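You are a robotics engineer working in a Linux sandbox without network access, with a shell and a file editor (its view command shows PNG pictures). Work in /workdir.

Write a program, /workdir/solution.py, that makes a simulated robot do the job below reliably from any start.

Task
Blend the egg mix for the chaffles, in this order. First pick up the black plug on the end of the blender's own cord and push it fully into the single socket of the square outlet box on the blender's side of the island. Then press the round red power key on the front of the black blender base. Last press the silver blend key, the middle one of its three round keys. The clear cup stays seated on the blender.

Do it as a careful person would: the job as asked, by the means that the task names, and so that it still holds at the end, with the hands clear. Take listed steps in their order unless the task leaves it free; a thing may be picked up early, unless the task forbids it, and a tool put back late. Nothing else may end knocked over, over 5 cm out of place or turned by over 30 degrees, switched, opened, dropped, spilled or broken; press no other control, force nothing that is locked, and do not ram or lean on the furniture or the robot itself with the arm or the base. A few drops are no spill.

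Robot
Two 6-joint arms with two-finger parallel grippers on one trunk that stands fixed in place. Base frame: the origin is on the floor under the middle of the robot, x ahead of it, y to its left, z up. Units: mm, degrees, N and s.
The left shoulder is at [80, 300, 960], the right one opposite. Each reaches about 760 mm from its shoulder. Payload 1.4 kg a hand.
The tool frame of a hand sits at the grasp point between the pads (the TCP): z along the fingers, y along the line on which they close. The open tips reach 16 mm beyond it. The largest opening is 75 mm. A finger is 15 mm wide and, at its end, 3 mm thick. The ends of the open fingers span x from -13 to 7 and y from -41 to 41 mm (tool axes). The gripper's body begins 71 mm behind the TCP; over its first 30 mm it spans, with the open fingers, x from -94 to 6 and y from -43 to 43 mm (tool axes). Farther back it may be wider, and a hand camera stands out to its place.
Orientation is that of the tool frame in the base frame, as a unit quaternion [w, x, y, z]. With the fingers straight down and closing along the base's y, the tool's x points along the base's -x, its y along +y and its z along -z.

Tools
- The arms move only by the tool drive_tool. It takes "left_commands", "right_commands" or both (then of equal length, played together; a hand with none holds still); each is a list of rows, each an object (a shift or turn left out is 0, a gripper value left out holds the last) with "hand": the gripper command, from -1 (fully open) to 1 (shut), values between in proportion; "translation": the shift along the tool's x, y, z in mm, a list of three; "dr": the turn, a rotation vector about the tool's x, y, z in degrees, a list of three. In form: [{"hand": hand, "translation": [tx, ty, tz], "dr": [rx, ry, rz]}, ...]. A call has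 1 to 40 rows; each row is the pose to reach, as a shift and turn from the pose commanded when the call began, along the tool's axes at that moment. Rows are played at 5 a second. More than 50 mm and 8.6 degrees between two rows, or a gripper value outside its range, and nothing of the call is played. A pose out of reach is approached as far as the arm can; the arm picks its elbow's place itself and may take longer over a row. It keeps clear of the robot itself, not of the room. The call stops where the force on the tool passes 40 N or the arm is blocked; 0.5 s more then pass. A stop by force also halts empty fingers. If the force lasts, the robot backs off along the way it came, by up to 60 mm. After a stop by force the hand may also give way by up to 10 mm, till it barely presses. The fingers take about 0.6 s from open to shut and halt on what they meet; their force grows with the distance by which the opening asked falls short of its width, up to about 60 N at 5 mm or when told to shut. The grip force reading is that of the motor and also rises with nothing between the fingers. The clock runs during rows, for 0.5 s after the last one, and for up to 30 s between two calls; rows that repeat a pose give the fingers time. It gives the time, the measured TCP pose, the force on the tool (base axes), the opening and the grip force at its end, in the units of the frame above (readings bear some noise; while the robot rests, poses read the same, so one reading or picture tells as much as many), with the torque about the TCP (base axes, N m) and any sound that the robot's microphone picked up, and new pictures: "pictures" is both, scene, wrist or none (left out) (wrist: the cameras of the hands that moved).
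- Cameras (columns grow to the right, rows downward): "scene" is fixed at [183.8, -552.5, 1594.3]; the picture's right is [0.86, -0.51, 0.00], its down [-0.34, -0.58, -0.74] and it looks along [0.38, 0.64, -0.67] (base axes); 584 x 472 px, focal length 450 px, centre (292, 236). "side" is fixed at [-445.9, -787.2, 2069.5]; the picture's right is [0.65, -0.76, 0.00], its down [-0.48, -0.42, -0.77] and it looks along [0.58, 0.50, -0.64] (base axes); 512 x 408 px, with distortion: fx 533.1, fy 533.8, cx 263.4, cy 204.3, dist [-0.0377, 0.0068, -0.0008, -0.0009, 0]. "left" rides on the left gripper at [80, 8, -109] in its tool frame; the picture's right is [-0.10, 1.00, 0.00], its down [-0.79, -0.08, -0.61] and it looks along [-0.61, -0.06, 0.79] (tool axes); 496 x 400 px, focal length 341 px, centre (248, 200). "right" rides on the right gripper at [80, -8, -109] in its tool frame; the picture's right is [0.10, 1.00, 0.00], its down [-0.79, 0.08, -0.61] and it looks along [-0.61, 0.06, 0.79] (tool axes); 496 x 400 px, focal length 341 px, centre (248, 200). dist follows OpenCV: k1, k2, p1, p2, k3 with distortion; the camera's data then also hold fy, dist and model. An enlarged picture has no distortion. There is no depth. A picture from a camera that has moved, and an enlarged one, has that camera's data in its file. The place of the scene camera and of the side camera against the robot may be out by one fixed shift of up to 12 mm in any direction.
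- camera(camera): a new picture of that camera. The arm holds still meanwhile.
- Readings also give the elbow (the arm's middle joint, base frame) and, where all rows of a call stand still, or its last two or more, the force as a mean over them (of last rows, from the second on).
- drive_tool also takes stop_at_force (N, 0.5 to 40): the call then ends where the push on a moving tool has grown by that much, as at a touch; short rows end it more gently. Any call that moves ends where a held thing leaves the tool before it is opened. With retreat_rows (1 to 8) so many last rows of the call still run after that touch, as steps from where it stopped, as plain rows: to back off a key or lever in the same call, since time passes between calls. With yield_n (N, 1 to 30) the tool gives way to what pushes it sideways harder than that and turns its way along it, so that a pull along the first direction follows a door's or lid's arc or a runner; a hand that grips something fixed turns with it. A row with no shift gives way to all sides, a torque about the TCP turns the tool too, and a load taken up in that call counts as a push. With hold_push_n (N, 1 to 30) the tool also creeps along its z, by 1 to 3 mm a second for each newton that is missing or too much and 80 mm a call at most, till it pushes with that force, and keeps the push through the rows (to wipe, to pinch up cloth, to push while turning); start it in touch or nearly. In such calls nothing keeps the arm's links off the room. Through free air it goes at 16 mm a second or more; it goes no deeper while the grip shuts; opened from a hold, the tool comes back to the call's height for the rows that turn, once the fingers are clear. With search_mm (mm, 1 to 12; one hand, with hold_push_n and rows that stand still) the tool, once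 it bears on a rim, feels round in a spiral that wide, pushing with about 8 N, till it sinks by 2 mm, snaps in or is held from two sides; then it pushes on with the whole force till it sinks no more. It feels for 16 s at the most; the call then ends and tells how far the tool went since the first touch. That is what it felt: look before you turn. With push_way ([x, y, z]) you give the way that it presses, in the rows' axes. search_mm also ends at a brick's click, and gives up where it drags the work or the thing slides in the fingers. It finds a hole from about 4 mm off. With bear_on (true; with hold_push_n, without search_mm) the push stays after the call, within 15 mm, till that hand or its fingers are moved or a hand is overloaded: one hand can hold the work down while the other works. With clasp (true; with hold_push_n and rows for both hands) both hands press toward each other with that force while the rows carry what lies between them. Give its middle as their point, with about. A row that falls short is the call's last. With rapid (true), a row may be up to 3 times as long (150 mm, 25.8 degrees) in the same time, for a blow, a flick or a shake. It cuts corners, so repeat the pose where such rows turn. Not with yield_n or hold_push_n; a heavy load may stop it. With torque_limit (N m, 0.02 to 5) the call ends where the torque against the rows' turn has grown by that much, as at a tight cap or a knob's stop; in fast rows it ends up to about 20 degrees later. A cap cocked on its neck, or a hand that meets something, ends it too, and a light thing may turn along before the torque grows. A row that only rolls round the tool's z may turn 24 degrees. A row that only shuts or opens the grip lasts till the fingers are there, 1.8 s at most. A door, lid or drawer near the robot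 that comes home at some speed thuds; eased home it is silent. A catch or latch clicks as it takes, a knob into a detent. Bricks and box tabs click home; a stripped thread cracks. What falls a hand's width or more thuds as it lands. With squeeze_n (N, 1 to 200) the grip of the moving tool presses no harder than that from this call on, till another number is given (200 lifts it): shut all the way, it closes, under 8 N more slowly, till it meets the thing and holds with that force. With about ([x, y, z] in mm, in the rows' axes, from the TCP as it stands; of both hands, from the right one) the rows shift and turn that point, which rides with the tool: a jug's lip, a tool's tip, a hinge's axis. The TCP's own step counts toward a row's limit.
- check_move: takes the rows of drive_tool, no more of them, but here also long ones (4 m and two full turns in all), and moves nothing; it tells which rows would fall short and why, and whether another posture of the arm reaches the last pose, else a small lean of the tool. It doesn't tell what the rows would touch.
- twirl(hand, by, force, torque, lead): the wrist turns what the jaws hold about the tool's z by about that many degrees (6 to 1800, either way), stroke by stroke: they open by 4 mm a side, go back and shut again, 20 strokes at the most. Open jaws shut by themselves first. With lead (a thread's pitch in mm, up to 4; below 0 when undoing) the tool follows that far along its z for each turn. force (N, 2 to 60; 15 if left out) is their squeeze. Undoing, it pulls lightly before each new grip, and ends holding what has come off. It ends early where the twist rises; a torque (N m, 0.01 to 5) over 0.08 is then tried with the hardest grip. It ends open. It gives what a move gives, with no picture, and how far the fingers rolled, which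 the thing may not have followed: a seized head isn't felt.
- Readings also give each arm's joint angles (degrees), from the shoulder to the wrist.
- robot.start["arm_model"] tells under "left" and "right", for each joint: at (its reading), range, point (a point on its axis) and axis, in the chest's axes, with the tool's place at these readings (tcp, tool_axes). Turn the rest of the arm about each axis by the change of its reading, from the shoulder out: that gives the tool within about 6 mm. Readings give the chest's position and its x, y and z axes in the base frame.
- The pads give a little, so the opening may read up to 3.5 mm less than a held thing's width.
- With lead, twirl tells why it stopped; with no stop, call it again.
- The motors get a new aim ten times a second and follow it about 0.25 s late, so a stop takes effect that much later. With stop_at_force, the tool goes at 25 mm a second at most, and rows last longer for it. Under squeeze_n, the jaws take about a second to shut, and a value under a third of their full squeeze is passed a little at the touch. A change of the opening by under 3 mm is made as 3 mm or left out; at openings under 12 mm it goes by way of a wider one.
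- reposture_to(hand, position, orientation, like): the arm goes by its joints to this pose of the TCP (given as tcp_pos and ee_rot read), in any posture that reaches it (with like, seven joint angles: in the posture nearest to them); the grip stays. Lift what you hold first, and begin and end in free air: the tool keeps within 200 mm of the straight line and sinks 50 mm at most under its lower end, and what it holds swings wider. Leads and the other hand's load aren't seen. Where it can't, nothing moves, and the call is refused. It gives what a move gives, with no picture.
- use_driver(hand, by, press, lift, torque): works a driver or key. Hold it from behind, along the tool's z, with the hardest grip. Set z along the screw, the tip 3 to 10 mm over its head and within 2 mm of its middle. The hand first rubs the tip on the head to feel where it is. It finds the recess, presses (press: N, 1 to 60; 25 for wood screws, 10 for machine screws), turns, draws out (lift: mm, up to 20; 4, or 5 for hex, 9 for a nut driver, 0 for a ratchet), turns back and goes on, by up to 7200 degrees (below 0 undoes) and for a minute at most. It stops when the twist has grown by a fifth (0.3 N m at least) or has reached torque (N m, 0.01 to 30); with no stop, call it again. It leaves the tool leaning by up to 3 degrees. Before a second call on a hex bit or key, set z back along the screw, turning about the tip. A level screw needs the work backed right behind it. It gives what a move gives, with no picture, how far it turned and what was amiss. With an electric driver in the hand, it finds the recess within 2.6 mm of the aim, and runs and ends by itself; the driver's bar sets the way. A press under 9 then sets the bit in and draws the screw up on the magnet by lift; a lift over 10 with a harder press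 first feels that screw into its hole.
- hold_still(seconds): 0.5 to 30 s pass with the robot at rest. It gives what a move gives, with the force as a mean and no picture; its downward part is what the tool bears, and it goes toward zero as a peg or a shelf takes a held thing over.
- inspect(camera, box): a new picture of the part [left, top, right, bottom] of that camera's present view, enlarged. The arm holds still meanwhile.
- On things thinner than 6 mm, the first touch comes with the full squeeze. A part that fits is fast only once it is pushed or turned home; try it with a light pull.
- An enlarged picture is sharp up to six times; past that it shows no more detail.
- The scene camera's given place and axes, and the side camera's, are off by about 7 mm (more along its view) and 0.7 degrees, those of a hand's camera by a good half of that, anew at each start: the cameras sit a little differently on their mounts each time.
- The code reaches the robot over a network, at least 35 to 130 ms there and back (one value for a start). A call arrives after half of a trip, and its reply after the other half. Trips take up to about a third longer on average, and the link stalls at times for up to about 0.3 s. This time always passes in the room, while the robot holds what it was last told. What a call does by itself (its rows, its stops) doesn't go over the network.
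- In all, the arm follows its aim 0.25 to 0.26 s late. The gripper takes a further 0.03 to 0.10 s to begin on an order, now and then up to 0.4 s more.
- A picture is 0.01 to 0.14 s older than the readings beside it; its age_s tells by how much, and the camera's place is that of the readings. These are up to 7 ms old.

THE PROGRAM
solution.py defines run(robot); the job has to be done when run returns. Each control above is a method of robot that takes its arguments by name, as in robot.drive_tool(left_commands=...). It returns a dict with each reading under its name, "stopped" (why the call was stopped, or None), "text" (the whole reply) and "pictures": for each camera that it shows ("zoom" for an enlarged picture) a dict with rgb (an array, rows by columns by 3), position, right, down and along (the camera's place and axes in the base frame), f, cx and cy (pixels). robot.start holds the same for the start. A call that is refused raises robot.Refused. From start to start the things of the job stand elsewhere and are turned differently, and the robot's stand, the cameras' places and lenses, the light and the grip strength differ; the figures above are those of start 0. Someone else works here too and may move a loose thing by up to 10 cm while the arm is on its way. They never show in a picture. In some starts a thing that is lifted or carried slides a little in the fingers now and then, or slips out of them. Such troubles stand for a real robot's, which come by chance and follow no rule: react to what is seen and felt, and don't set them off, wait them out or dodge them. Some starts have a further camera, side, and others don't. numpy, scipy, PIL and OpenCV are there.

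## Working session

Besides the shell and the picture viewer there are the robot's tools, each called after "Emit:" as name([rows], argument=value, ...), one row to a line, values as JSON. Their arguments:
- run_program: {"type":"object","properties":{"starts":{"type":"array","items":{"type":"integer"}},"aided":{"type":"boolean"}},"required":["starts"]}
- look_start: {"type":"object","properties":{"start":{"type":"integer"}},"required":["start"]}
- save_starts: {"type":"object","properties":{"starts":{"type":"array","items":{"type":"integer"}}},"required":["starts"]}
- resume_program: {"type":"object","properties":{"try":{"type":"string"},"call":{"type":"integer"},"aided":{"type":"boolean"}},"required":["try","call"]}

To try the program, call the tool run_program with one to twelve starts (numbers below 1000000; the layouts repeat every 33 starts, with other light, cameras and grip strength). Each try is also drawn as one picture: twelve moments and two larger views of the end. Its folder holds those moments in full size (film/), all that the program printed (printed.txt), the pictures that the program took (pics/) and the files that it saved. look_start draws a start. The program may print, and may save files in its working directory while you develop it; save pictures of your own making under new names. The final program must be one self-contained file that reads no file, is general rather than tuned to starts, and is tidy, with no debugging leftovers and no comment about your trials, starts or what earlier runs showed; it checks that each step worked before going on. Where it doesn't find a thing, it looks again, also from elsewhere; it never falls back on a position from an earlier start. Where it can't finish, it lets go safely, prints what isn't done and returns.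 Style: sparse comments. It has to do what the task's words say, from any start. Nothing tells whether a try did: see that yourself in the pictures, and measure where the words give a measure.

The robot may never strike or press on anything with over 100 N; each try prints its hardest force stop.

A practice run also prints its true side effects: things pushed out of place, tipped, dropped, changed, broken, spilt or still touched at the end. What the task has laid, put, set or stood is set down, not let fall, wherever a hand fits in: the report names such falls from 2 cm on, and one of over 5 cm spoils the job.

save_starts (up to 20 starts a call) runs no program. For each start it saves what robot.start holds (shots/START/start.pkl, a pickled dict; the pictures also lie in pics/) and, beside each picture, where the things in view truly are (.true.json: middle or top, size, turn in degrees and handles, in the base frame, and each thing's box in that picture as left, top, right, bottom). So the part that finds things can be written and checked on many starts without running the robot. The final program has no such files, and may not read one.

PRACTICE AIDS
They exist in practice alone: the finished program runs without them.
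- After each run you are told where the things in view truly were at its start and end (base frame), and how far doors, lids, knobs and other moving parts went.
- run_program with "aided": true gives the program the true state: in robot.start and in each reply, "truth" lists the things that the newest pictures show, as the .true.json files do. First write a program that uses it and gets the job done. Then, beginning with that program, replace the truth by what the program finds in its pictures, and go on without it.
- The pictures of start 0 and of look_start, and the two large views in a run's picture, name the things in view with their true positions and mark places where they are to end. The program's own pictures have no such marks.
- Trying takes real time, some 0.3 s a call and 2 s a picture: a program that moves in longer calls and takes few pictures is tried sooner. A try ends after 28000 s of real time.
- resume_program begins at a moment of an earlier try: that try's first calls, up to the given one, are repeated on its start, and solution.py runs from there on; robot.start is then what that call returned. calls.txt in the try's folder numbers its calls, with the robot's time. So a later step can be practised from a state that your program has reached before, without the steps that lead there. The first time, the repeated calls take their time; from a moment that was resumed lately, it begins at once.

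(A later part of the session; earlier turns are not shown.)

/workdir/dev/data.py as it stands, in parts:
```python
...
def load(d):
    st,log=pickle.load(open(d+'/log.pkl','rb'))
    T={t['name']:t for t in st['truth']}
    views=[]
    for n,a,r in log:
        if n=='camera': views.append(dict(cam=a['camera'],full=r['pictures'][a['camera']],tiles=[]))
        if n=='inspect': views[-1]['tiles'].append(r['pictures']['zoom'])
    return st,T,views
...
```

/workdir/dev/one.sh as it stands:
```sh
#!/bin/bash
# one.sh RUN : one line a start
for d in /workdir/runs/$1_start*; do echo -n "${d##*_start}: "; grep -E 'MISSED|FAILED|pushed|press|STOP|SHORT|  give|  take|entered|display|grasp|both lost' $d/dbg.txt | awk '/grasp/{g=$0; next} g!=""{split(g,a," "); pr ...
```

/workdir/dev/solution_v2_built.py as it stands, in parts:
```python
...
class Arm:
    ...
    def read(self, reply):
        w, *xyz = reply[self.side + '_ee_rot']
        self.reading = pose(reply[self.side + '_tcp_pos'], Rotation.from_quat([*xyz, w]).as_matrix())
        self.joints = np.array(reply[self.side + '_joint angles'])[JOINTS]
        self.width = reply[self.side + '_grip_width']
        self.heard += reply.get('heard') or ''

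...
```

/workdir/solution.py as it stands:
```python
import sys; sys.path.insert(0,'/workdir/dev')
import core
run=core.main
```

Emit:
run_program(starts=[322,311,310,312,314,315,325,355,327,324,304,307], aided=true)

```text
start 322: the program ran to its end; ended at 175 s after 111 calls; force stops 0; side effects: none; picture: runs/046_start322/film.png
truly, at the start (base frame, mm): blender plug middle [593.0, 109.0, 947.0], turned 145.0 degrees; socket middle [589.0, 384.0, 948.0], turned 135.0 degrees; power key middle [620.0, -16.0, 1016.0], slid to -0.0 (shut 0.0, open 2.0); blend key middle [647.0, -39.0, 1016.0], slid to -0.0 (shut 0.0, open 2.0); blender cord middle [660.0, 162.0, 936.0]; measuring jug middle [712.0, 457.0, 986.0], turned 135.0 degrees; pulse key middle [674.0, -63.0, 1016.0], slid to -0.0 (shut 0.0, open 2.0); blender base middle [704.0, 32.0, 1020.0], turned 139.0 degrees
truly, at the end (base frame, mm): blender plug middle [589.0, 384.0, 974.0], turned 135.0 degrees; socket middle [589.0, 384.0, 948.0], turned 135.0 degrees; power key middle [620.0, -16.0, 1016.0], slid to -0.0 (shut 0.0, open 2.0); blend key middle [647.0, -39.0, 1016.0], slid to -0.0 (shut 0.0, open 2.0); blender cord middle [666.0, 256.0, 944.0]; pulse key middle [674.0, -63.0, 1016.0], slid to -0.0 (shut 0.0, open 2.0); measuring jug middle [712.0, 457.0, 986.0], turned 135.0 degrees; blender lid middle [721.0, 46.0, 1107.0], turned 139.0 degrees; blender cup middle [721.0, 46.0, 1195.0], turned 139.0 degrees; blender base middle [704.0, 32.0, 1020.0], turned 139.0 degrees
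truly, parts that move: power key slides from 0 (shut) to 2 (open) mm: -0 at the start, -0 to -0 on the way, -0 at the end; blend key slides from 0 (shut) to 2 (open) mm: -0 at the start, -0 to -0 on the way, -0 at the end; pulse key slides from 0 (shut) to 2 (open) mm: -0 at the start, -0 to -0 on the way, -0 at the end

start 311: the program ran to its end; ended at 228 s after 122 calls; force stops 0; side effects: none; picture: runs/046_start311/film.png
truly, at the start (base frame, mm): blender plug middle [628.0, 71.0, 947.0], turned -147.0 degrees; socket middle [589.0, 313.0, 948.0], turned 135.0 degrees; power key middle [620.0, -86.0, 1016.0], slid to -0.0 (shut 0.0, open 2.0); blend key middle [647.0, -110.0, 1016.0], slid to -0.0 (shut 0.0, open 2.0); blender cord middle [678.0, 114.0, 936.0]; measuring jug middle [712.0, 387.0, 986.0], turned 135.0 degrees; pulse key middle [674.0, -134.0, 1016.0], slid to -0.0 (shut 0.0, open 2.0); blender base middle [704.0, -38.0, 1020.0], turned 139.0 degrees
truly, at the end (base frame, mm): blender plug middle [589.0, 313.0, 974.0], turned 135.0 degrees; socket middle [589.0, 313.0, 948.0], turned 135.0 degrees; power key middle [620.0, -86.0, 1016.0], slid to -0.0 (shut 0.0, open 2.0); blend key middle [647.0, -110.0, 1016.0], slid to -0.0 (shut 0.0, open 2.0); pulse key middle [674.0, -134.0, 1016.0], slid to -0.0 (shut 0.0, open 2.0); blender cord middle [666.0, 193.0, 943.0]; measuring jug middle [712.0, 387.0, 986.0], turned 135.0 degrees; blender lid middle [721.0, -25.0, 1107.0], turned 139.0 degrees; blender base middle [704.0, -38.0, 1020.0], turned 139.0 degrees; blender cup middle [721.0, -25.0, 1195.0], turned 139.0 degrees
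truly, parts that move: power key slides from 0 (shut) to 2 (open) mm: -0 at the start, -0 to -0 on the way, -0 at the end; blend key slides from 0 (shut) to 2 (open) mm: -0 at the start, -0 to -0 on the way, -0 at the end; pulse key slides from 0 (shut) to 2 (open) mm: -0 at the start, -0 to -0 on the way, -0 at the end

start 310: the program ran to its end; ended at 415 s after 257 calls; force stops 0; side effects: none; picture: runs/046_start310/film.png
truly, at the start (base frame, mm): blender plug middle [669.0, 80.0, 947.0], turned -31.0 degrees; socket middle [660.0, 313.0, 948.0], turned 135.0 degrees; power key middle [691.0, -86.0, 1016.0], slid to -0.0 (shut 0.0, open 2.0); blend key middle [718.0, -110.0, 1016.0], slid to -0.0 (shut 0.0, open 2.0); blender cord middle [685.0, 137.0, 936.0]; pulse key middle [745.0, -134.0, 1016.0], slid to -0.0 (shut 0.0, open 2.0); measuring jug middle [783.0, 387.0, 986.0], turned 135.0 degrees
truly, at the end (base frame, mm): blender plug middle [660.0, 314.0, 974.0], turned 135.0 degrees; socket middle [660.0, 313.0, 948.0], turned 135.0 degrees; power key middle [691.0, -86.0, 1016.0], slid to -0.0 (shut 0.0, open 2.0); blend key middle [718.0, -110.0, 1016.0], slid to -0.0 (shut 0.0, open 2.0); pulse key middle [745.0, -134.0, 1016.0], slid to -0.0 (shut 0.0, open 2.0); blender cord middle [746.0, 189.0, 945.0]; measuring jug middle [783.0, 387.0, 986.0], turned 135.0 degrees
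truly, parts that move: power key slides from 0 (shut) to 2 (open) mm: -0 at the start, -0 to -0 on the way, -0 at the end; blend key slides from 0 (shut) to 2 (open) mm: -0 at the start, -0 to -0 on the way, -0 at the end; pulse key slides from 0 (shut) to 2 (open) mm: -0 at the start, -0 to -0 on the way, -0 at the end

start 312: the program ran to its end; ended at 237 s after 132 calls; force stops 0; side effects: none; picture: runs/046_start312/film.png
truly, at the start (base frame, mm): blender plug middle [600.0, 139.0, 929.0], turned 33.0 degrees; socket middle [624.0, 349.0, 948.0], turned 135.0 degrees; power key middle [655.0, -51.0, 1016.0], slid to -0.0 (shut 0.0, open 2.0); blend key middle [682.0, -75.0, 1016.0], slid to -0.0 (shut 0.0, open 2.0); blender cord middle [669.0, 151.0, 928.0]; measuring jug middle [747.0, 422.0, 986.0], turned 135.0 degrees; pulse key middle [710.0, -98.0, 1016.0], slid to -0.0 (shut 0.0, open 2.0)
truly, at the end (base frame, mm): blender plug middle [624.0, 349.0, 974.0], turned 135.0 degrees; socket middle [624.0, 349.0, 948.0], turned 135.0 degrees; power key middle [655.0, -51.0, 1016.0], slid to -0.0 (shut 0.0, open 2.0); blend key middle [682.0, -75.0, 1016.0], slid to -0.0 (shut 0.0, open 2.0); blender cord middle [631.0, 232.0, 951.0]; pulse key middle [710.0, -98.0, 1016.0], slid to -0.0 (shut 0.0, open 2.0); measuring jug middle [747.0, 422.0, 986.0], turned 135.0 degrees
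truly, parts that move: power key slides from 0 (shut) to 2 (open) mm: -0 at the start, -0 to -0 on the way, -0 at the end; blend key slides from 0 (shut) to 2 (open) mm: -0 at the start, -0 to -0 on the way, -0 at the end; pulse key slides from 0 (shut) to 2 (open) mm: -0 at the start, -0 to -0 on the way, -0 at the end

start 314: the program ran to its end; ended at 272 s after 153 calls; force stops 0; side effects: none; picture: runs/046_start314/film.png
truly, at the start (base frame, mm): blender plug middle [640.0, 163.0, 928.0], turned 53.0 degrees; socket middle [624.0, 349.0, 948.0], turned 135.0 degrees; power key middle [655.0, -51.0, 1016.0], slid to -0.0 (shut 0.0, open 2.0); blend key middle [682.0, -75.0, 1016.0], slid to -0.0 (shut 0.0, open 2.0); blender cord middle [688.0, 162.0, 931.0]; measuring jug middle [747.0, 422.0, 986.0], turned 135.0 degrees; pulse key middle [710.0, -98.0, 1016.0], slid to -0.0 (shut 0.0, open 2.0)
truly, at the end (base frame, mm): blender plug middle [624.0, 349.0, 974.0], turned 135.0 degrees; socket middle [624.0, 349.0, 948.0], turned 135.0 degrees; power key middle [655.0, -51.0, 1016.0], slid to -0.0 (shut 0.0, open 2.0); blend key middle [682.0, -75.0, 1016.0], slid to -0.0 (shut 0.0, open 2.0); blender cord middle [663.0, 205.0, 1012.0]; pulse key middle [710.0, -98.0, 1016.0], slid to -0.0 (shut 0.0, open 2.0); measuring jug middle [747.0, 422.0, 986.0], turned 135.0 degrees
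truly, parts that move: power key slides from 0 (shut) to 2 (open) mm: -0 at the start, -0 to -0 on the way, -0 at the end; blend key slides from 0 (shut) to 2 (open) mm: -0 at the start, -0 to -0 on the way, -0 at the end; pulse key slides from 0 (shut) to 2 (open) mm: -0 at the start, -0 to -0 on the way, -0 at the end

start 315: the program ran to its end; ended at 195 s after 106 calls; force stops 0; side effects: none; picture: runs/046_start315/film.png
truly, at the start (base frame, mm): blender plug middle [540.0, -25.0, 929.0], turned 129.0 degrees; socket middle [624.0, 278.0, 948.0], turned 135.0 degrees; power key middle [655.0, -122.0, 1016.0], slid to -0.0 (shut 0.0, open 2.0); blend key middle [682.0, -145.0, 1016.0], slid to -0.0 (shut 0.0, open 2.0); blender cord middle [583.0, 52.0, 879.0]; pulse key middle [710.0, -169.0, 1016.0], slid to -0.0 (shut 0.0, open 2.0); measuring jug middle [747.0, 351.0, 986.0], turned 135.0 degrees; blender base middle [740.0, -74.0, 1020.0], turned 139.0 degrees
truly, at the end (base frame, mm): blender plug middle [624.0, 278.0, 974.0], turned 135.0 degrees; socket middle [624.0, 278.0, 948.0], turned 135.0 degrees; power key middle [655.0, -122.0, 1016.0], slid to -0.0 (shut 0.0, open 2.0); blend key middle [682.0, -145.0, 1016.0], slid to -0.0 (shut 0.0, open 2.0); pulse key middle [710.0, -169.0, 1016.0], slid to -0.0 (shut 0.0, open 2.0); blender cord middle [705.0, 154.0, 948.0]; measuring jug middle [747.0, 351.0, 986.0], turned 135.0 degrees; blender lid middle [756.0, -60.0, 1107.0], turned 139.0 degrees; blender base middle [740.0, -74.0, 1020.0], turned 139.0 degrees
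truly, parts that move: power key slides from 0 (shut) to 2 (open) mm: -0 at the start, -0 to -0 on the way, -0 at the end; blend key slides from 0 (shut) to 2 (open) mm: -0 at the start, -0 to -0 on the way, -0 at the end; pulse key slides from 0 (shut) to 2 (open) mm: -0 at the start, -0 to -0 on the way, -0 at the end

start 325: the program ran to its end; ended at 312 s after 172 calls; force stops 1, the hardest at 40 N; side effects: none; picture: runs/046_start325/film.png
truly, at the start (base frame, mm): blender plug middle [569.0, 7.0, 930.0], turned -109.0 degrees; socket middle [660.0, 313.0, 948.0], turned 135.0 degrees; power key middle [691.0, -86.0, 1016.0], slid to -0.0 (shut 0.0, open 2.0); blend key middle [718.0, -110.0, 1016.0], slid to -0.0 (shut 0.0, open 2.0); blender cord middle [631.0, 98.0, 890.0]; pulse key middle [745.0, -134.0, 1016.0], slid to -0.0 (shut 0.0, open 2.0); measuring jug middle [783.0, 387.0, 986.0], turned 135.0 degrees
truly, at the end (base frame, mm): blender plug middle [660.0, 313.0, 974.0], turned 135.0 degrees; socket middle [660.0, 313.0, 948.0], turned 135.0 degrees; power key middle [691.0, -86.0, 1016.0], slid to -0.0 (shut 0.0, open 2.0); blend key middle [718.0, -110.0, 1016.0], slid to -0.0 (shut 0.0, open 2.0); pulse key middle [745.0, -134.0, 1016.0], slid to -0.0 (shut 0.0, open 2.0); blender cord middle [740.0, 188.0, 946.0]; measuring jug middle [783.0, 387.0, 986.0], turned 135.0 degrees
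truly, parts that move: power key slides from 0 (shut) to 2 (open) mm: -0 at the start, -0 to -0 on the way, -0 at the end; blend key slides from 0 (shut) to 2 (open) mm: -0 at the start, -0 to -0 on the way, -0 at the end; pulse key slides from 0 (shut) to 2 (open) mm: -0 at the start, -0 to -0 on the way, -0 at the end

start 355: the program ran to its end; ended at 142 s after 80 calls; force stops 0; side effects: none; picture: runs/046_start355/film.png
truly, at the start (base frame, mm): blender plug middle [593.0, 109.0, 947.0], turned 145.0 degrees; socket middle [589.0, 384.0, 948.0], turned 135.0 degrees; power key middle [620.0, -16.0, 1016.0], slid to -0.0 (shut 0.0, open 2.0); blend key middle [647.0, -39.0, 1016.0], slid to -0.0 (shut 0.0, open 2.0); blender cord middle [660.0, 162.0, 936.0]; measuring jug middle [712.0, 457.0, 986.0], turned 135.0 degrees; pulse key middle [674.0, -63.0, 1016.0], slid to -0.0 (shut 0.0, open 2.0); blender base middle [704.0, 32.0, 1020.0], turned 139.0 degrees
truly, at the end (base frame, mm): blender plug middle [589.0, 384.0, 974.0], turned 135.0 degrees; socket middle [589.0, 384.0, 948.0], turned 135.0 degrees; power key middle [620.0, -16.0, 1016.0], slid to -0.0 (shut 0.0, open 2.0); blend key middle [647.0, -39.0, 1016.0], slid to -0.0 (shut 0.0, open 2.0); blender cord middle [666.0, 256.0, 944.0]; pulse key middle [674.0, -63.0, 1016.0], slid to -0.0 (shut 0.0, open 2.0); measuring jug middle [712.0, 457.0, 986.0], turned 135.0 degrees; blender lid middle [721.0, 46.0, 1107.0], turned 139.0 degrees; blender cup middle [721.0, 46.0, 1195.0], turned 139.0 degrees; blender base middle [704.0, 32.0, 1020.0], turned 139.0 degrees
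truly, parts that move: power key slides from 0 (shut) to 2 (open) mm: -0 at the start, -0 to -0 on the way, -0 at the end; blend key slides from 0 (shut) to 2 (open) mm: -0 at the start, -0 to -0 on the way, -0 at the end; pulse key slides from 0 (shut) to 2 (open) mm: -0 at the start, -0 to -0 on the way, -0 at the end

start 327: the program ran to its end; ended at 165 s after 90 calls; force stops 0; side effects: none; picture: runs/046_start327/film.png
truly, at the start (base frame, mm): blender plug middle [640.0, 146.0, 947.0], turned 62.0 degrees; socket middle [589.0, 313.0, 948.0], turned 135.0 degrees; power key middle [620.0, -86.0, 1016.0], slid to -0.0 (shut 0.0, open 2.0); blend key middle [647.0, -110.0, 1016.0], slid to -0.0 (shut 0.0, open 2.0); blender cord middle [684.0, 120.0, 936.0]; measuring jug middle [712.0, 387.0, 986.0], turned 135.0 degrees; pulse key middle [674.0, -134.0, 1016.0], slid to -0.0 (shut 0.0, open 2.0); blender base middle [704.0, -38.0, 1020.0], turned 139.0 degrees
truly, at the end (base frame, mm): blender plug middle [589.0, 313.0, 974.0], turned 135.0 degrees; socket middle [589.0, 313.0, 948.0], turned 135.0 degrees; power key middle [620.0, -86.0, 1016.0], slid to -0.0 (shut 0.0, open 2.0); blend key middle [647.0, -110.0, 1016.0], slid to -0.0 (shut 0.0, open 2.0); blender cord middle [627.0, 197.0, 951.0]; pulse key middle [674.0, -134.0, 1016.0], slid to -0.0 (shut 0.0, open 2.0); measuring jug middle [712.0, 387.0, 986.0], turned 135.0 degrees; blender base middle [704.0, -38.0, 1020.0], turned 139.0 degrees; blender lid middle [721.0, -25.0, 1107.0], turned 139.0 degrees; blender cup middle [721.0, -25.0, 1195.0], turned 139.0 degrees
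truly, parts that move: power key slides from 0 (shut) to 2 (open) mm: -0 at the start, -0 to -0 on the way, -0 at the end; blend key slides from 0 (shut) to 2 (open) mm: -0 at the start, -0 to -0 on the way, -0 at the end; pulse key slides from 0 (shut) to 2 (open) mm: -0 at the start, -0 to -0 on the way, -0 at the end

start 324: the program ran to its end; ended at 129 s after 76 calls; force stops 0; side effects: none; picture: runs/046_start324/film.png
truly, at the start (base frame, mm): blender plug middle [481.0, 32.0, 947.0], turned 96.0 degrees; socket middle [554.0, 349.0, 948.0], turned 135.0 degrees; power key middle [585.0, -51.0, 1016.0], slid to -0.0 (shut 0.0, open 2.0); blend key middle [612.0, -75.0, 1016.0], slid to -0.0 (shut 0.0, open 2.0); blender cord middle [552.0, 109.0, 938.0]; pulse key middle [639.0, -98.0, 1016.0], slid to -0.0 (shut 0.0, open 2.0); measuring jug middle [677.0, 422.0, 986.0], turned 135.0 degrees; blender base middle [669.0, -3.0, 1020.0], turned 139.0 degrees
truly, at the end (base frame, mm): blender plug middle [554.0, 349.0, 974.0], turned 135.0 degrees; socket middle [554.0, 349.0, 948.0], turned 135.0 degrees; power key middle [585.0, -51.0, 1016.0], slid to -0.0 (shut 0.0, open 2.0); blend key middle [612.0, -75.0, 1016.0], slid to -0.0 (shut 0.0, open 2.0); blender cord middle [569.0, 226.0, 954.0]; pulse key middle [639.0, -98.0, 1016.0], slid to -0.0 (shut 0.0, open 2.0); measuring jug middle [677.0, 422.0, 986.0], turned 135.0 degrees; blender lid middle [686.0, 10.0, 1107.0], turned 139.0 degrees; blender base middle [669.0, -3.0, 1020.0], turned 139.0 degrees; blender cup middle [686.0, 10.0, 1195.0], turned 139.0 degrees
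truly, parts that move: power key slides from 0 (shut) to 2 (open) mm: -0 at the start, -0 to -0 on the way, -0 at the end; blend key slides from 0 (shut) to 2 (open) mm: -0 at the start, -0 to -0 on the way, -0 at the end; pulse key slides from 0 (shut) to 2 (open) mm: -0 at the start, -0 to -0 on the way, -0 at the end

start 304: the program ran to its end; ended at 134 s after 76 calls; force stops 0; side effects: none; picture: runs/046_start304/film.png
truly, at the start (base frame, mm): blender plug middle [638.0, 84.0, 947.0], turned 76.0 degrees; socket middle [624.0, 278.0, 948.0], turned 135.0 degrees; power key middle [655.0, -122.0, 1016.0], slid to -0.0 (shut 0.0, open 2.0); blend key middle [682.0, -145.0, 1016.0], slid to -0.0 (shut 0.0, open 2.0); pulse key middle [710.0, -169.0, 1016.0], slid to -0.0 (shut 0.0, open 2.0); measuring jug middle [747.0, 351.0, 986.0], turned 135.0 degrees; blender cord middle [701.0, 77.0, 936.0]; blender base middle [740.0, -74.0, 1020.0], turned 139.0 degrees
truly, at the end (base frame, mm): blender plug middle [625.0, 278.0, 974.0], turned 135.0 degrees; socket middle [624.0, 278.0, 948.0], turned 135.0 degrees; power key middle [655.0, -122.0, 1016.0], slid to -0.0 (shut 0.0, open 2.0); blend key middle [682.0, -145.0, 1016.0], slid to -0.0 (shut 0.0, open 2.0); pulse key middle [710.0, -169.0, 1016.0], slid to -0.0 (shut 0.0, open 2.0); blender cord middle [673.0, 159.0, 948.0]; measuring jug middle [747.0, 351.0, 986.0], turned 135.0 degrees; blender base middle [740.0, -74.0, 1020.0], turned 139.0 degrees; blender lid middle [756.0, -60.0, 1107.0], turned 139.0 degrees
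truly, parts that move: power key slides from 0 (shut) to 2 (open) mm: -0 at the start, -0 to -0 on the way, -0 at the end; blend key slides from 0 (shut) to 2 (open) mm: -0 at the start, -0 to -0 on the way, -0 at the end; pulse key slides from 0 (shut) to 2 (open) mm: -0 at the start, -0 to -0 on the way, -0 at the end

start 307: the program ran to its end; ended at 145 s after 87 calls; force stops 0; side effects: none; picture: runs/046_start307/film.png
truly, at the start (base frame, mm): blender plug middle [579.0, 127.0, 947.0], turned 128.0 degrees; socket middle [589.0, 384.0, 948.0], turned 135.0 degrees; power key middle [620.0, -16.0, 1016.0], slid to -0.0 (shut 0.0, open 2.0); blend key middle [647.0, -39.0, 1016.0], slid to -0.0 (shut 0.0, open 2.0); blender cord middle [655.0, 166.0, 936.0]; measuring jug middle [712.0, 457.0, 986.0], turned 135.0 degrees; pulse key middle [674.0, -63.0, 1016.0], slid to -0.0 (shut 0.0, open 2.0); blender base middle [704.0, 32.0, 1020.0], turned 139.0 degrees
truly, at the end (base frame, mm): blender plug middle [589.0, 384.0, 974.0], turned 135.0 degrees; socket middle [589.0, 384.0, 948.0], turned 135.0 degrees; power key middle [620.0, -16.0, 1016.0], slid to -0.0 (shut 0.0, open 2.0); blend key middle [647.0, -39.0, 1016.0], slid to -0.0 (shut 0.0, open 2.0); blender cord middle [665.0, 256.0, 944.0]; pulse key middle [674.0, -63.0, 1016.0], slid to -0.0 (shut 0.0, open 2.0); measuring jug middle [712.0, 457.0, 986.0], turned 135.0 degrees; blender lid middle [721.0, 46.0, 1107.0], turned 139.0 degrees; blender cup middle [721.0, 46.0, 1195.0], turned 139.0 degrees; blender base middle [704.0, 32.0, 1020.0], turned 139.0 degrees
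truly, parts that move: power key slides from 0 (shut) to 2 (open) mm: -0 at the start, -0 to -0 on the way, -0 at the end; blend key slides from 0 (shut) to 2 (open) mm: -0 at the start, -0 to -0 on the way, -0 at the end; pulse key slides from 0 (shut) to 2 (open) mm: -0 at the start, -0 to -0 on the way, -0 at the end
```

```bash
cd /workdir; cp dev/solution_v2_built.py solution.py; dev/one.sh 046 | cut -c1-500; sed -n 20,140p runs/045_start322/calls.txt | awk '{printf "%s:%s%s ", $1, $2, substr($4,1,1)}'; ls runs/045_start322/pics | sed -n 50,70p
```

```text
304: G(30@19) e P29:snap:-0.27 k9R k9RUN 
307: G(20@18) e P29:snap:0.2 k9D k9R k9RUN 
310: G(9@59) give take give take [MISSED the plug cannot be lined up with the socket] give take e s SHORTl:plug_in P29:snap:0.22 k9R k9R k9RUN 
311: G(20@18) e P29:snap:0.04 k9R k9RUN 
312: G(9@59) give take e P29:snap:-0.46 k9R k9R k9RUN 
314: G(9@59) give give take e s P29:snap:0.27 k9R k9RUN 
315: G(20@18) give take e s P29:snap:0.07 k9R k9RUN 
322: G(20@19) e P29:snap:0.02 k9R k9R k9RUN 
324: G(30@18) e P29:snap:-0.69 k9R k9RUN 
325: G(20@18) give take e e F40 P29:snap:-1.53 k9D k9D k10R k9RUN 
327: G(30@18) e P29:snap:-0.1 k9R k9RUN 
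355: G(20@19) e P29:snap:0.03 k9R k9RUN 
20:40.0d 21:40.1i 22:42.7d 23:42.7i 24:45.0d 25:45.0i 26:46.5d 27:47.6d 28:47.6i 29:49.1d 30:51.4d 31:52.8d 32:52.8i 33:58.9d 34:61.2d 35:62.4d 36:66.8d 37:66.8i 38:67.5i 39:67.7i 40:69.9d 41:72.1d 42:72.1i 43:72.3i 44:74.6d 45:74.6i 46:74.8i 47:78.1d 48:79.5d 49:79.5i 50:79.7i 51:82.0d 52:82.0i 53:82.2i 54:84.5d 55:84.6i 56:84.8i 57:87.1d 58:87.2i 59:87.3i 60:90.7d 61:92.0d 62:92.0i 63:92.2i 64:94.4d 65:94.5i 66:94.6i 67:96.9d 68:96.9i 69:97.1i 70:100.4d 71:101.7d 72:101.8i 73:102.0i 74:104.3d 75:104.3i 76:104.5i 77:106.8d 78:106.8i 79:107.0i 80:110.3d 81:111.6d 82:111.6i 83:111.8i 84:114.1d 85:114.1i 86:114.3i 87:116.6d 88:116.6i 89:116.8i 90:120.1d 91:121.4d 92:121.5i 93:121.6i 94:123.9d 95:124.0i 96:124.1i 97:126.4d 98:126.5i 99:126.6i 100:129.9d 101:131.2d 102:131.3i 103:132.1i 104:134.4d 105:134.4i 106:134.6i 107:136.9d 108:136.9i 109:137.1i 110:140.4d 111:141.8d 112:141.8i 113:142.0i 114:144.3d 115:144.3i 116:144.5i 117:146.8d 118:146.9i 119:147.0i 120:149.9d 121:150.0i 122:150.2i 123:153.5d 124:154.8d 125:156.0d 126:158.7d 127:162.7d 128:168.4d 129:170.6d 130:175.2d 131:175.2i 132:175.8i 133:176.0i 134:178.3d 135:178.3i 136:178.5i 137:180.7d 138:180.8i 139:180.9i 140:184.2d 052_zoom.png
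053_zoom.json
053_zoom.png
055_zoom.json
055_zoom.png
056_zoom.json
056_zoom.png
060_zoom.json
060_zoom.png
061_zoom.json
061_zoom.png
063_zoom.json
063_zoom.png
064_zoom.json
064_zoom.png
067_zoom.json
067_zoom.png
068_zoom.json
068_zoom.png
070_zoom.json
070_zoom.png
```

```bash
cd /workdir; ls runs/045_start322/pics/*zoom.png | sed -n 12,40p | xargs -n1 basename | tr '\n' ' '; cat > dev/pp.py <<'E'
import sys,glob,cv2,numpy as np
d=sys.argv[1]; a,b=int(sys.argv[2]),int(sys.argv[3]); k=float(sys.argv[4]) if len(sys.argv)>4 else .75
P=[p for p in sorted(glob.glob(f'/workdir/runs/{d}/pics/*.png')) if a<=int(p.split('/')[-1].split('_')[0])<=b]
tiles=[]
for p in P:
    im=cv2.imread(p)[::-1,::-1]; im=(255*(im/255.)**.7).astype(np.uint8); im=cv2.resize(im,(int(496*k),int(400*k)),interpolation=cv2.INTER_AREA)
    cv2.putText(im,p.split('/')[-1][:3],(4,20),0,0.7,(0,255,255),2); tiles.append(im)
c=int(1860/(496*k))
while len(tiles)%c: tiles.append(np.zeros_like(tiles[0]))
cv2.imwrite('/workdir/view/a.png',np.vstack([np.hstack(tiles[i:i+c]) for i in range(0,len(tiles),c)]))
E
python dev/pp.py 045_start322 40 72 0.62
```

```text
029_zoom.png 031_zoom.png 034_zoom.png 039_zoom.png 046_zoom.png 047_zoom.png 048_zoom.png 052_zoom.png 053_zoom.png 055_zoom.png 056_zoom.png 060_zoom.png 061_zoom.png 063_zoom.png 064_zoom.png 067_zoom.png 068_zoom.png 070_zoom.png 071_zoom.png 075_zoom.png 076_zoom.png 078_zoom.png 079_zoom.png 082_zoom.png 083_zoom.png 086_zoom.png 087_zoom.png 090_zoom.png 091_zoom.png 
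```

View /workdir/view/a.png

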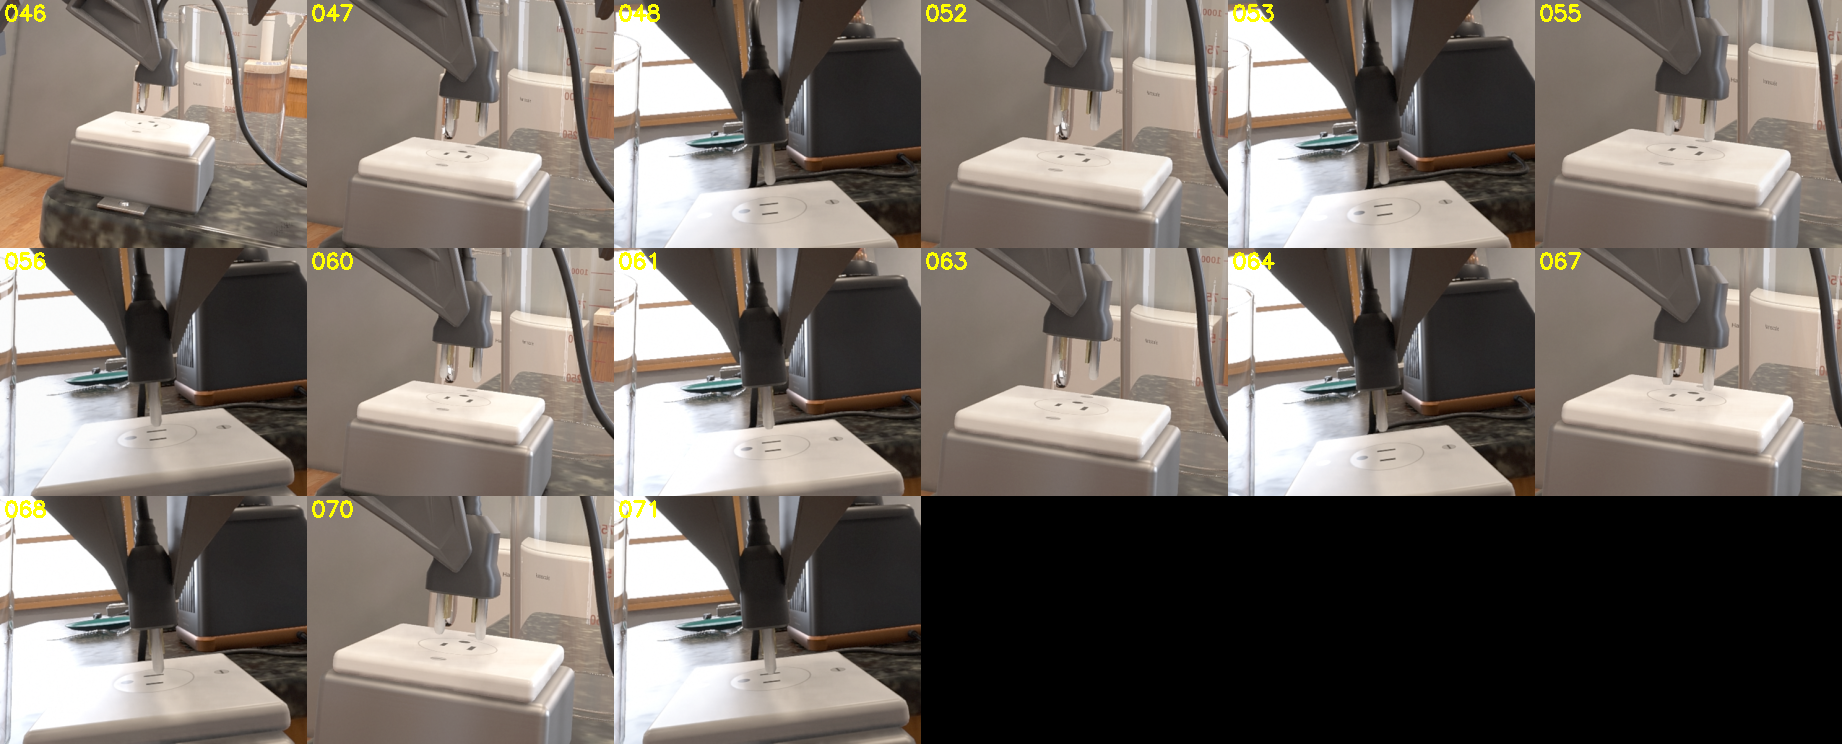

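```bash
cd /workdir; cat > solution.py <<'E'
def run(robot):
    s=robot.start
    print(s['left_tcp_pos'], s['left_ee_rot'], s['left_wrist_force'], s['left_joint angles'], s.get('stopped'), s['text'][:600])
    r=robot.camera(camera='right')
    print([t for t in r['truth'] if t['name'] in ('blender plug','socket')])
    robot.inspect(camera='right',box=[170,40,330,170])
E
python - <<'E'
import json
for n in ('055','056','060','061','070','071'):
    j=json.load(open(f'/workdir/runs/045_start322/pics/{n}_zoom.json')); print(n,j['position'])
E
```

```text
055 [407.8, 72.4, 1036.1]
056 [496.3, 494.2, 997.4]
060 [407.8, 72.5, 1036.0]
061 [496.1, 496.0, 1001.1]
070 [408.0, 72.8, 1035.9]
071 [496.7, 495.1, 996.0]
```

Emit:
resume_program(try="045_start322", call=60, aided=true)

```text
start 322: the program ran to its end; ended at 91 s after 2 calls; force stops 0; side effects: blender plug is still touched; picture: runs/047_start322/film.png
truly, at the start (base frame, mm): blender plug middle [593.0, 109.0, 947.0], turned 145.0 degrees; socket middle [589.0, 384.0, 948.0], turned 135.0 degrees; power key middle [620.0, -16.0, 1016.0], slid to -0.0 (shut 0.0, open 2.0); blend key middle [647.0, -39.0, 1016.0], slid to -0.0 (shut 0.0, open 2.0); blender cord middle [660.0, 162.0, 936.0]; measuring jug middle [712.0, 457.0, 986.0], turned 135.0 degrees; pulse key middle [674.0, -63.0, 1016.0], slid to -0.0 (shut 0.0, open 2.0); blender base middle [704.0, 32.0, 1020.0], turned 139.0 degrees
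truly, at the end (base frame, mm): blender plug middle [589.0, 385.0, 990.0], turned 133.0 degrees; socket middle [589.0, 384.0, 948.0], turned 135.0 degrees; power key middle [620.0, -16.0, 1016.0], slid to -0.0 (shut 0.0, open 2.0); blend key middle [647.0, -39.0, 1016.0], slid to -0.0 (shut 0.0, open 2.0); measuring jug middle [712.0, 457.0, 986.0], turned 135.0 degrees; blender cord middle [662.0, 258.0, 950.0]; blender base middle [704.0, 32.0, 1020.0], turned 139.0 degrees; blender lid middle [721.0, 46.0, 1107.0], turned 139.0 degrees; blender cup middle [721.0, 46.0, 1195.0], turned 139.0 degrees; pulse key middle [674.0, -63.0, 1016.0], slid to -0.0 (shut 0.0, open 2.0)
truly, parts that move: power key slides from 0 (shut) to 2 (open) mm: -0 at the start, -0 to -0 on the way, -0 at the end; blend key slides from 0 (shut) to 2 (open) mm: -0 at the start, -0 to -0 on the way, -0 at the end; pulse key slides from 0 (shut) to 2 (open) mm: -0 at the start, -0 to -0 on the way, -0 at the end
[584.4, 391.7, 998.3] [0.456, 0.345, 0.798, -0.192] [-3.2, -1.1, 2.7] [-22.0, 38.5, 0.0, 61.3, 48.2, 37.0, -52.6] None clock: 90.7
left_tcp_pos: [584.4, 391.7, 998.3]
left_ee_rot: [0.456, 0.345, 0.798, -0.192]
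left_wrist_force: [-3.2, -1.1, 2.7]
left_moment: [-0.06, -0.06, 0.08]
left_grip_width: 18.7
left_grip_force: 57.9
left_joint angles: [-22.0, 38.5, 0.0, 61.3, 48.2, 37.0, -52.6]
left_elbow: [230.9, 368.9, 1165.9]
right_tcp_pos: [470.4, 192.1, 1048.3]
right_ee_rot: [0.424, -0.421, 0.759, 0.257]
right_wrist_force: [-3.3, -4.1, -1.3]
right_moment: [0.05, -0.02, -0.04]
right_grip_width: 75.0
right_grip_force: 0.0
right_joint angles: [47.7, 48.5, 0.0, 38.1, 34.4, 79.2, -4.2]
right_elbow: [206.9, -139.1, 1134.9
[{'name': 'blender plug', 'centre': [589.0, 385.0, 990.0], 'size': [32.0, 20.0, 67.0], 'yaw': 133.0, 'tilt': 2, 'foot_top_z': [956.0, 1024.0]}, {'name': 'socket', 'centre': [589.0, 384.0, 948.0], 'size': [84.0, 84.0, 22.0], 'yaw': 135.0, 'tilt': 0, 'foot_top_z': [937.0, 959.0]}]
```

```bash
cd /workdir; cp dev/solution_v2_built.py solution.py; python - <<'E'
import glob,re,numpy as np
rows=[]
for d in sorted(glob.glob('/workdir/runs/04[0-6]_start*'))+sorted(glob.glob('/workdir/runs/03[5-9]_start*')):
    try: L=open(d+'/dbg.txt').read().splitlines()
    except: continue
    for i,l in enumerate(L):
        if ' entered ' in l:
            f=lambda s:[np.array(x.split(),float) for x in re.findall(r'\[([^\]]*)\]',s)]
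            prev=next(p for p in L[i-1::-1] if ' both ' in p and 'rel' in p)
            a,b=f(prev),f(l)
            if len(a)>2 and len(b)>2: rows.append((d[-12:],a[0][2],a[2][2],b[0][2],b[2][2],*b[2][:2]))
R=np.array([r[1:] for r in rows]); print(len(R))
print('before est',np.percentile(R[:,0],[0,10,50,90,100]),'true',np.percentile(R[:,1],[0,10,50,90,100]))
print('after est',np.percentile(R[:,2],[0,10,50,75,90,100]),'true',np.percentile(R[:,3],[0,10,50,75,90,100]))
for r in sorted(rows,key=lambda r:-r[3])[:28]: print(r[0],*['%.1f'%x for x in r[1:]])
E
```

```text
50
before est [20.1  21.87 23.4  24.9  25.8 ] true [20.5 22.4 23.5 25.5 26.5]
after est [ 5.7  6.1  9.3 11.3 12.2 14.7] true [ 6.5  6.5 10.5 12.5 13.7 16.5]
044_start193 22.9 23.5 14.7 16.5 0.0 0.0
046_start325 25.3 25.5 14.7 16.5 -0.7 -0.7
043_start160 25.8 26.5 14.5 16.5 0.0 0.0
044_start195 24.8 24.5 14.5 15.5 -0.7 0.7
039_start102 23.7 24.5 14.0 16.5 0.7 -0.7
043_start171 24.6 24.5 12.0 12.5 0.0 0.0
046_start311 22.6 22.5 12.0 12.5 0.0 0.0
046_start304 22.5 22.5 11.6 12.5 0.7 0.7
044_start180 24.9 25.5 11.5 11.5 0.0 0.0
046_start325 24.9 25.5 11.5 13.5 -0.7 -0.7
/039_start81 25.2 25.5 11.5 12.5 0.7 -0.7
043_start176 23.2 23.5 11.4 12.5 -0.7 0.7
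044_start183 23.7 23.5 11.3 11.5 0.0 0.0
044_start249 24.9 25.5 11.3 11.5 0.0 0.0
039_start114 23.3 23.5 11.1 12.5 0.0 0.0
043_start160 23.7 24.5 11.0 12.5 0.0 0.0
044_start213 23.3 23.5 10.9 11.5 0.7 -0.7
039_start104 22.7 22.5 10.9 11.5 -0.7 0.7
044_start192 20.3 20.5 10.7 11.5 0.0 0.0
039_start126 23.3 23.5 10.7 12.5 -0.7 -0.7
039_start129 23.7 24.5 10.6 12.5 0.0 0.0
044_start182 24.8 25.5 10.5 11.5 0.7 -0.7
043_start174 23.3 23.5 10.4 11.5 -0.7 0.7
039_start102 23.4 23.5 10.3 12.5 0.7 -0.7
044_start216 21.3 21.5 9.4 10.5 0.0 0.0
044_start193 24.2 24.5 9.2 10.5 0.0 0.0
043_start170 23.6 23.5 8.9 10.5 0.0 0.0
046_start312 22.3 22.5 8.8 9.5 0.7 0.7
```

Emit:
save_starts(starts=[322,325,193])

```text
shots/322: start.pkl, pics/000_scene.true.json, pics/000_right.true.json, pics/000_left.true.json, pics/000_side.true.json
shots/325: start.pkl, pics/000_scene.true.json, pics/000_right.true.json, pics/000_left.true.json, pics/000_side.true.json
shots/193: start.pkl, pics/000_scene.true.json, pics/000_right.true.json, pics/000_left.true.json, pics/000_side.true.json
```

```bash
cd /workdir; cat dev/rec.py; cat dev/x2.py | head -40; grep -n "entered" -B4 -A1 runs/044_start193/dbg.txt runs/046_start325/dbg.txt runs/043_start160/dbg.txt runs/044_start195/dbg.txt runs/039_start102/dbg.txt | grep -v sock | cut -c9-190 | head -70
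```

```text
import pickle
class Rec:
    """wraps robot; logs calls"""
    def __init__(s,r):
        s.r=r; s.start=dict(r.start); s.log=[]; s.Refused=r.Refused; s.truth={}; s.clock=0; s.heard=[]
        if 'arm_model' not in s.start:
            st=pickle.load(open('/workdir/shots/0/start.pkl','rb'))
            s.start['arm_model']=st['arm_model']
        s.note(s.start)
    def note(s,r):
        for t in r.get('truth',[]) or []: s.truth[t['name']]=t
        s.clock=r.get('clock',s.clock)
        if r.get('heard'): s.heard.append((s.clock,r['heard']))
    def __getattr__(s,n):
        f=getattr(s.r,n)
        def g(**k):
            r=f(**k); s.note(r); return r
        return g
from x1 import *
def body(robot):
    jobs=open('/workdir/dev/queue.txt').read().split(); open('/workdir/dev/queue.txt','w').write(' '.join(jobs[1:]))
    name,N,sl=jobs[0].split(':')
    job=setup(robot,int(N),90,int(sl)); left=job.left; start=left.pose
    seated=job.seat@inv(left.held)
    B=lambda x,y:nudged(seated,job.blender[:3,:3]@[x,y,0])
    R=left.raised; W=WORKTOP
    V={'now':lambda:[R(B(120,-50),W+225),R(seated,W+180),nudged(seated,Z*70)],
       'direct':lambda:[R(B(0,-60),W+215),nudged(seated,Z*70)],
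       'round':lambda:[R(B(120,-50),W+225),R(B(20,-90),W+250),R(B(-50,-30),W+230),nudged(seated,Z*70)],
       'far':lambda:[R(B(120,-50),W+225),R(B(-60,0),W+270),nudged(seated,Z*70)]}
    w=V[name](); print(name,[int(left.spare(T)) for T in w],[desc(T).tolist()+T[:3,3].round().tolist() for T in w])
    left.move(R(left.pose,W+215),*w,step=30); left.settle(nudged(seated,Z*28),6); shot(job,name+N)
_start193/dbg.txt-49-132s #19 both 0.83 rel [  4.2 -34.6  35. ] yaw -0.7 lean [-1.2  0.8] | true [  2.8 -35.4  35.5] 135.0 2
_start193/dbg.txt-50-137s #20 both 0.82 rel [ 0.4 -3.8 37.6] yaw -0.4 lean [ 0.5 -0.4] | true [ 0.  -4.2 37.5] 135.0 1
_start193/dbg.txt-51-139s #21 both 0.84 rel [-0.7  1.7 18.4] yaw -2.1 lean [ 0.1 -0.2] | true [-1.4 -0.  18.5] 136.0 1
_start193/dbg.txt-52-141s #22 both 0.81 rel [ 0.1 -0.2 22.9] yaw 0.2 lean [0.1 0.1] | true [ 0.  -1.4 23.5] 138.0 1
_start193/dbg.txt:53:145s  entered rel [ 0.7  1.6 14.7] yaw 0.1 lean [ 0.2 -0.5] | true [ 0.   0.  16.5] 137.0 0

_start193/dbg.txt-58-153s #27 both 0.83 rel [-1.  -1.1 26.9] yaw 1.8 lean [-0.5 -0.1] | true [-1.4 -1.4 27.5] 137.0 1
_start193/dbg.txt-59-156s #28 both 0.83 rel [-0.8  1.3 17.9] yaw -1.5 lean [ 0.3 -0.3] | true [-0.7 -0.7 18.5] 136.0 1
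_start193/dbg.txt-60-158s #29 both 0.83 rel [ 1.9 -0.3 25.2] yaw 1.0 lean [-0.2  0.3] | true [ 1.4 -1.4 25.5] 137.0 1
_start193/dbg.txt-61-160s #30 both 0.84 rel [ 0.7  0.3 24.2] yaw 0.7 lean [-0.2  0.3] | true [ 0.7 -0.7 24.5] 136.0 0
_start193/dbg.txt:62:164s  entered rel [1.  1.1 9.2] yaw 0.3 lean [0.5 0.3] | true [ 0.   0.  10.5] 136.0 1
_start193/dbg.txt-63-STOP left stopped in row 14 (left hand): the arm was blocked; the commanded pose is now the measured one

_start325/dbg.txt-73-210s #30 both 0.83 rel [ 1.2 -0.4 26.6] yaw -1.3 lean [-0.3 -1.3] | true [ 0.7 -0.7 26.5] 133.0 1
_start325/dbg.txt-74-213s #31 both 0.86 rel [-0.6  2.2 23.8] yaw 2.2 lean [-0.4  0.6] | true [-0.7  0.7 24.5] 135.0 0
_start325/dbg.txt-75-216s #32 both 0.84 rel [-0.4 -0.1 25.3] yaw -1.6 lean [ 0.1 -0.7] | true [-0.7 -2.1 25.5] 133.0 0
_start325/dbg.txt-76-LAG left [ -3.7   0.9 -25.9  -0.7   3.8  -0.8] [  8.2  49.9  45.3  40.5 133.8  32.3]
_start325/dbg.txt:77:219s  entered rel [ 0.6  1.5 14.7] yaw -1.2 lean [ 0.1 -1.7] | true [-0.7 -0.7 16.5] 133.0 1

_start325/dbg.txt-81-228s #36 both 0.85 rel [ 0.7  3.1 24.5] yaw -1.0 lean [ 0.2 -1.7] | true [-0.   1.4 24.5] 134.0 2
_start325/dbg.txt-82-231s #37 both 0.86 rel [ 0.7  0.6 18.5] yaw 0.5 lean [0.5 0.1] | true [ 0.  -1.4 18.5] 135.0 0
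_start325/dbg.txt-83-234s #38 both 0.83 rel [-0.4 -1.7 25.7] yaw 1.1 lean [-0.5  1.1] | true [-0.7 -2.1 25.5] 134.0 0
_start325/dbg.txt-84-237s #39 both 0.81 rel [-0.3  0.5 24.9] yaw -1.5 lean [ 0.1 -0.7] | true [-0.7 -0.7 25.5] 134.0 1
_start325/dbg.txt:85:240s  entered rel [ 0.6  0.8 11.5] yaw -1.2 lean [-0.  -1.4] | true [-0.7 -0.7 13.5] 134.0 1
_start325/dbg.txt-86-STOP left stopped in row 12 (left hand): the force on the tool passed its limit at 40 N (the readings are from after the stop); the commanded pose is now the mea

_start160/dbg.txt-53-146s #22 both 0.86 rel [ 0.3  2.3 24.6] yaw 0.9 lean [ 0.3 -0.4] | true [ 0.   0.  25.5] 136.0 0
_start160/dbg.txt-54-149s #23 both 0.84 rel [-0.7 -0.8 23.5] yaw -3.2 lean [-0.1 -0.2] | true [-0.7 -2.1 23.5] 135.0 0
_start160/dbg.txt-55-152s #24 both 0.83 rel [ 0.4  0.6 25.8] yaw 1.2 lean [-0.9 -0.3] | true [ 0.  -1.4 26.5] 137.0 0
_start160/dbg.txt-56-LAG left [ -4.9   1.1 -25.9  -0.5   3.8   0.2] [  6.5  41.9  60.7  28.  124.3  23.9]
_start160/dbg.txt:57:156s  entered rel [ 0.7  1.4 14.5] yaw 0.9 lean [-0.6 -1.1] | true [ 0.   0.  16.5] 137.0 1

_start160/dbg.txt-62-165s #29 both 0.84 rel [ 0.3  1.4 22.2] yaw -2.2 lean [ 0.4 -0.4] | true [-0.7 -0.7 22.5] 134.0 1
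_start160/dbg.txt-63-168s #30 both 0.88 rel [-0.9  0.8 18.8] yaw -0.8 lean [0.5 0.3] | true [-1.4 -1.4 19.5] 136.0 1
_start160/dbg.txt-64-171s #31 both 0.86 rel [ 0.3 -1.8 23. ] yaw 0.2 lean [0.4 0.2] | true [ 0.  -2.8 23.5] 136.0 1
_start160/dbg.txt-65-173s #32 both 0.86 rel [-0.8 -0.3 23.7] yaw -0.3 lean [-0.2 -0.2] | true [-1.4 -1.4 24.5] 136.0 0
_start160/dbg.txt:66:176s  entered rel [ 0.8  1.5 11. ] yaw -0.7 lean [-0.1 -0.3] | true [ 0.   0.  12.5] 136.0 0
_start160/dbg.txt-67-STOP left stopped in row 14 (left hand): the arm was blocked; the commanded pose is now the measured one

_start195/dbg.txt-56-119s #25 both 0.83 rel [ 1.1 -1.9 20.5] yaw -2.5 lean [0.  1.5] | true [ 1.4 -1.4 20.5] -48.0 1
_start195/dbg.txt-57-   far right 26.21 6.06
_start195/dbg.txt-58-122s #26 both 0.80 rel [-0.  -0.5 24.8] yaw -1.0 lean [0.  0.3] | true [ 0.   0.  24.5] -46.0 0
_start195/dbg.txt-59-122s #27 both 0.86 rel [-0.  -0.5 24.8] yaw -1.0 lean [0.  0.3] | true [ 0.   0.  24.5] -46.0 0
_start195/dbg.txt:60:126s  entered rel [ 0.7  0.5 14.5] yaw -0.8 lean [-0.6  1. ] | true [-0.7  0.7 15.5] -46.0 1

_start195/dbg.txt-70-133s #34 both 0.84 rel [ 1.1  0.1 27.2] yaw -0.6 lean [-0.6  0.1] | true [ 0.7  0.7 27.5] -46.0 1
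_start195/dbg.txt-71-   far right 26.09 6.03
_start195/dbg.txt-72-136s #35 both 0.80 rel [ 0.1 -0.8 21.3] yaw -0.1 lean [-0.5 -0. ] | true [ 0.  -1.4 21.5] -46.0 0
_start195/dbg.txt-73-136s #36 both 0.84 rel [ 0.1 -0.8 21.3] yaw -0.1 lean [-0.5 -0. ] | true [ 0.  -1.4 21.5] -46.0 0
_start195/dbg.txt:74:140s  entered rel [0.6 0.2 8.3] yaw -0.4 lean [-1.4  0.2] | true [-0.7  0.7  9.5] -46.0 1

_start102/dbg.txt-47-88s #20 both 0.85 rel [ 0.5  3.1 22.9] yaw -1.8 lean [-0.8  0.4] | true [ 1.4  1.4 23.5] 135.0 1
_start102/dbg.txt-48-91s #21 both 0.86 rel [-0.5 -0.6 23.7] yaw 1.1 lean [0.3 0.2] | true [ 0.  -2.8 24.5] 137.0 0
_start102/dbg.txt-49-SHORT left [ -6.2   0.4 -26.7  -0.3   3.9  -0. ] [  4.9  28.2  83.6  11.5 130.1  24.4] [41. 62.  1.] [44. 44. 44. 44. 44. 44. 44. 45. 45. 46. 46. 45. 44. 44.] {}
_start102/dbg.txt:50:95s  entered rel [ 0.4  1.8 14. ] yaw 0.7 lean [ 0.5 -0.4] | true [ 0.7 -0.7 16.5] 136.0 1

_start102/dbg.txt-56-105s #27 both 0.86 rel [-1.  -2.4 22.5] yaw -0.8 lean [0.1 0.4] | true [ 0.  -2.8 22.5] 136.0 0
_start102/dbg.txt-57-108s #28 both 0.85 rel [-0.2  1.4 24.2] yaw 1.0 lean [0.  0.1] | true [ 0.7 -0.7 24.5] 136.0 0
_start102/dbg.txt-58-110s #29 both 0.87 rel [ 0.5  0.5 23.4] yaw 0.4 lean [0. 0.] | true [ 0.7 -0.7 23.5] 136.0 0
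_start102/dbg.txt-59-SHORT left [ -5.    0.7 -24.1  -0.2   3.4  -0.3] [  4.6  27.8  85.   10.  128.8  23.7] [40. 62.  0.] [45. 45. 45. 45. 45. 46. 46. 46. 47. 47. 47. 47. 46. 46.] {}
_start102/dbg.txt:60:114s  entered rel [ 0.1  1.2 10.3] yaw -0.1 lean [0.5 0. ] | true [ 0.7 -0.7 12.5] 135.0 1
```

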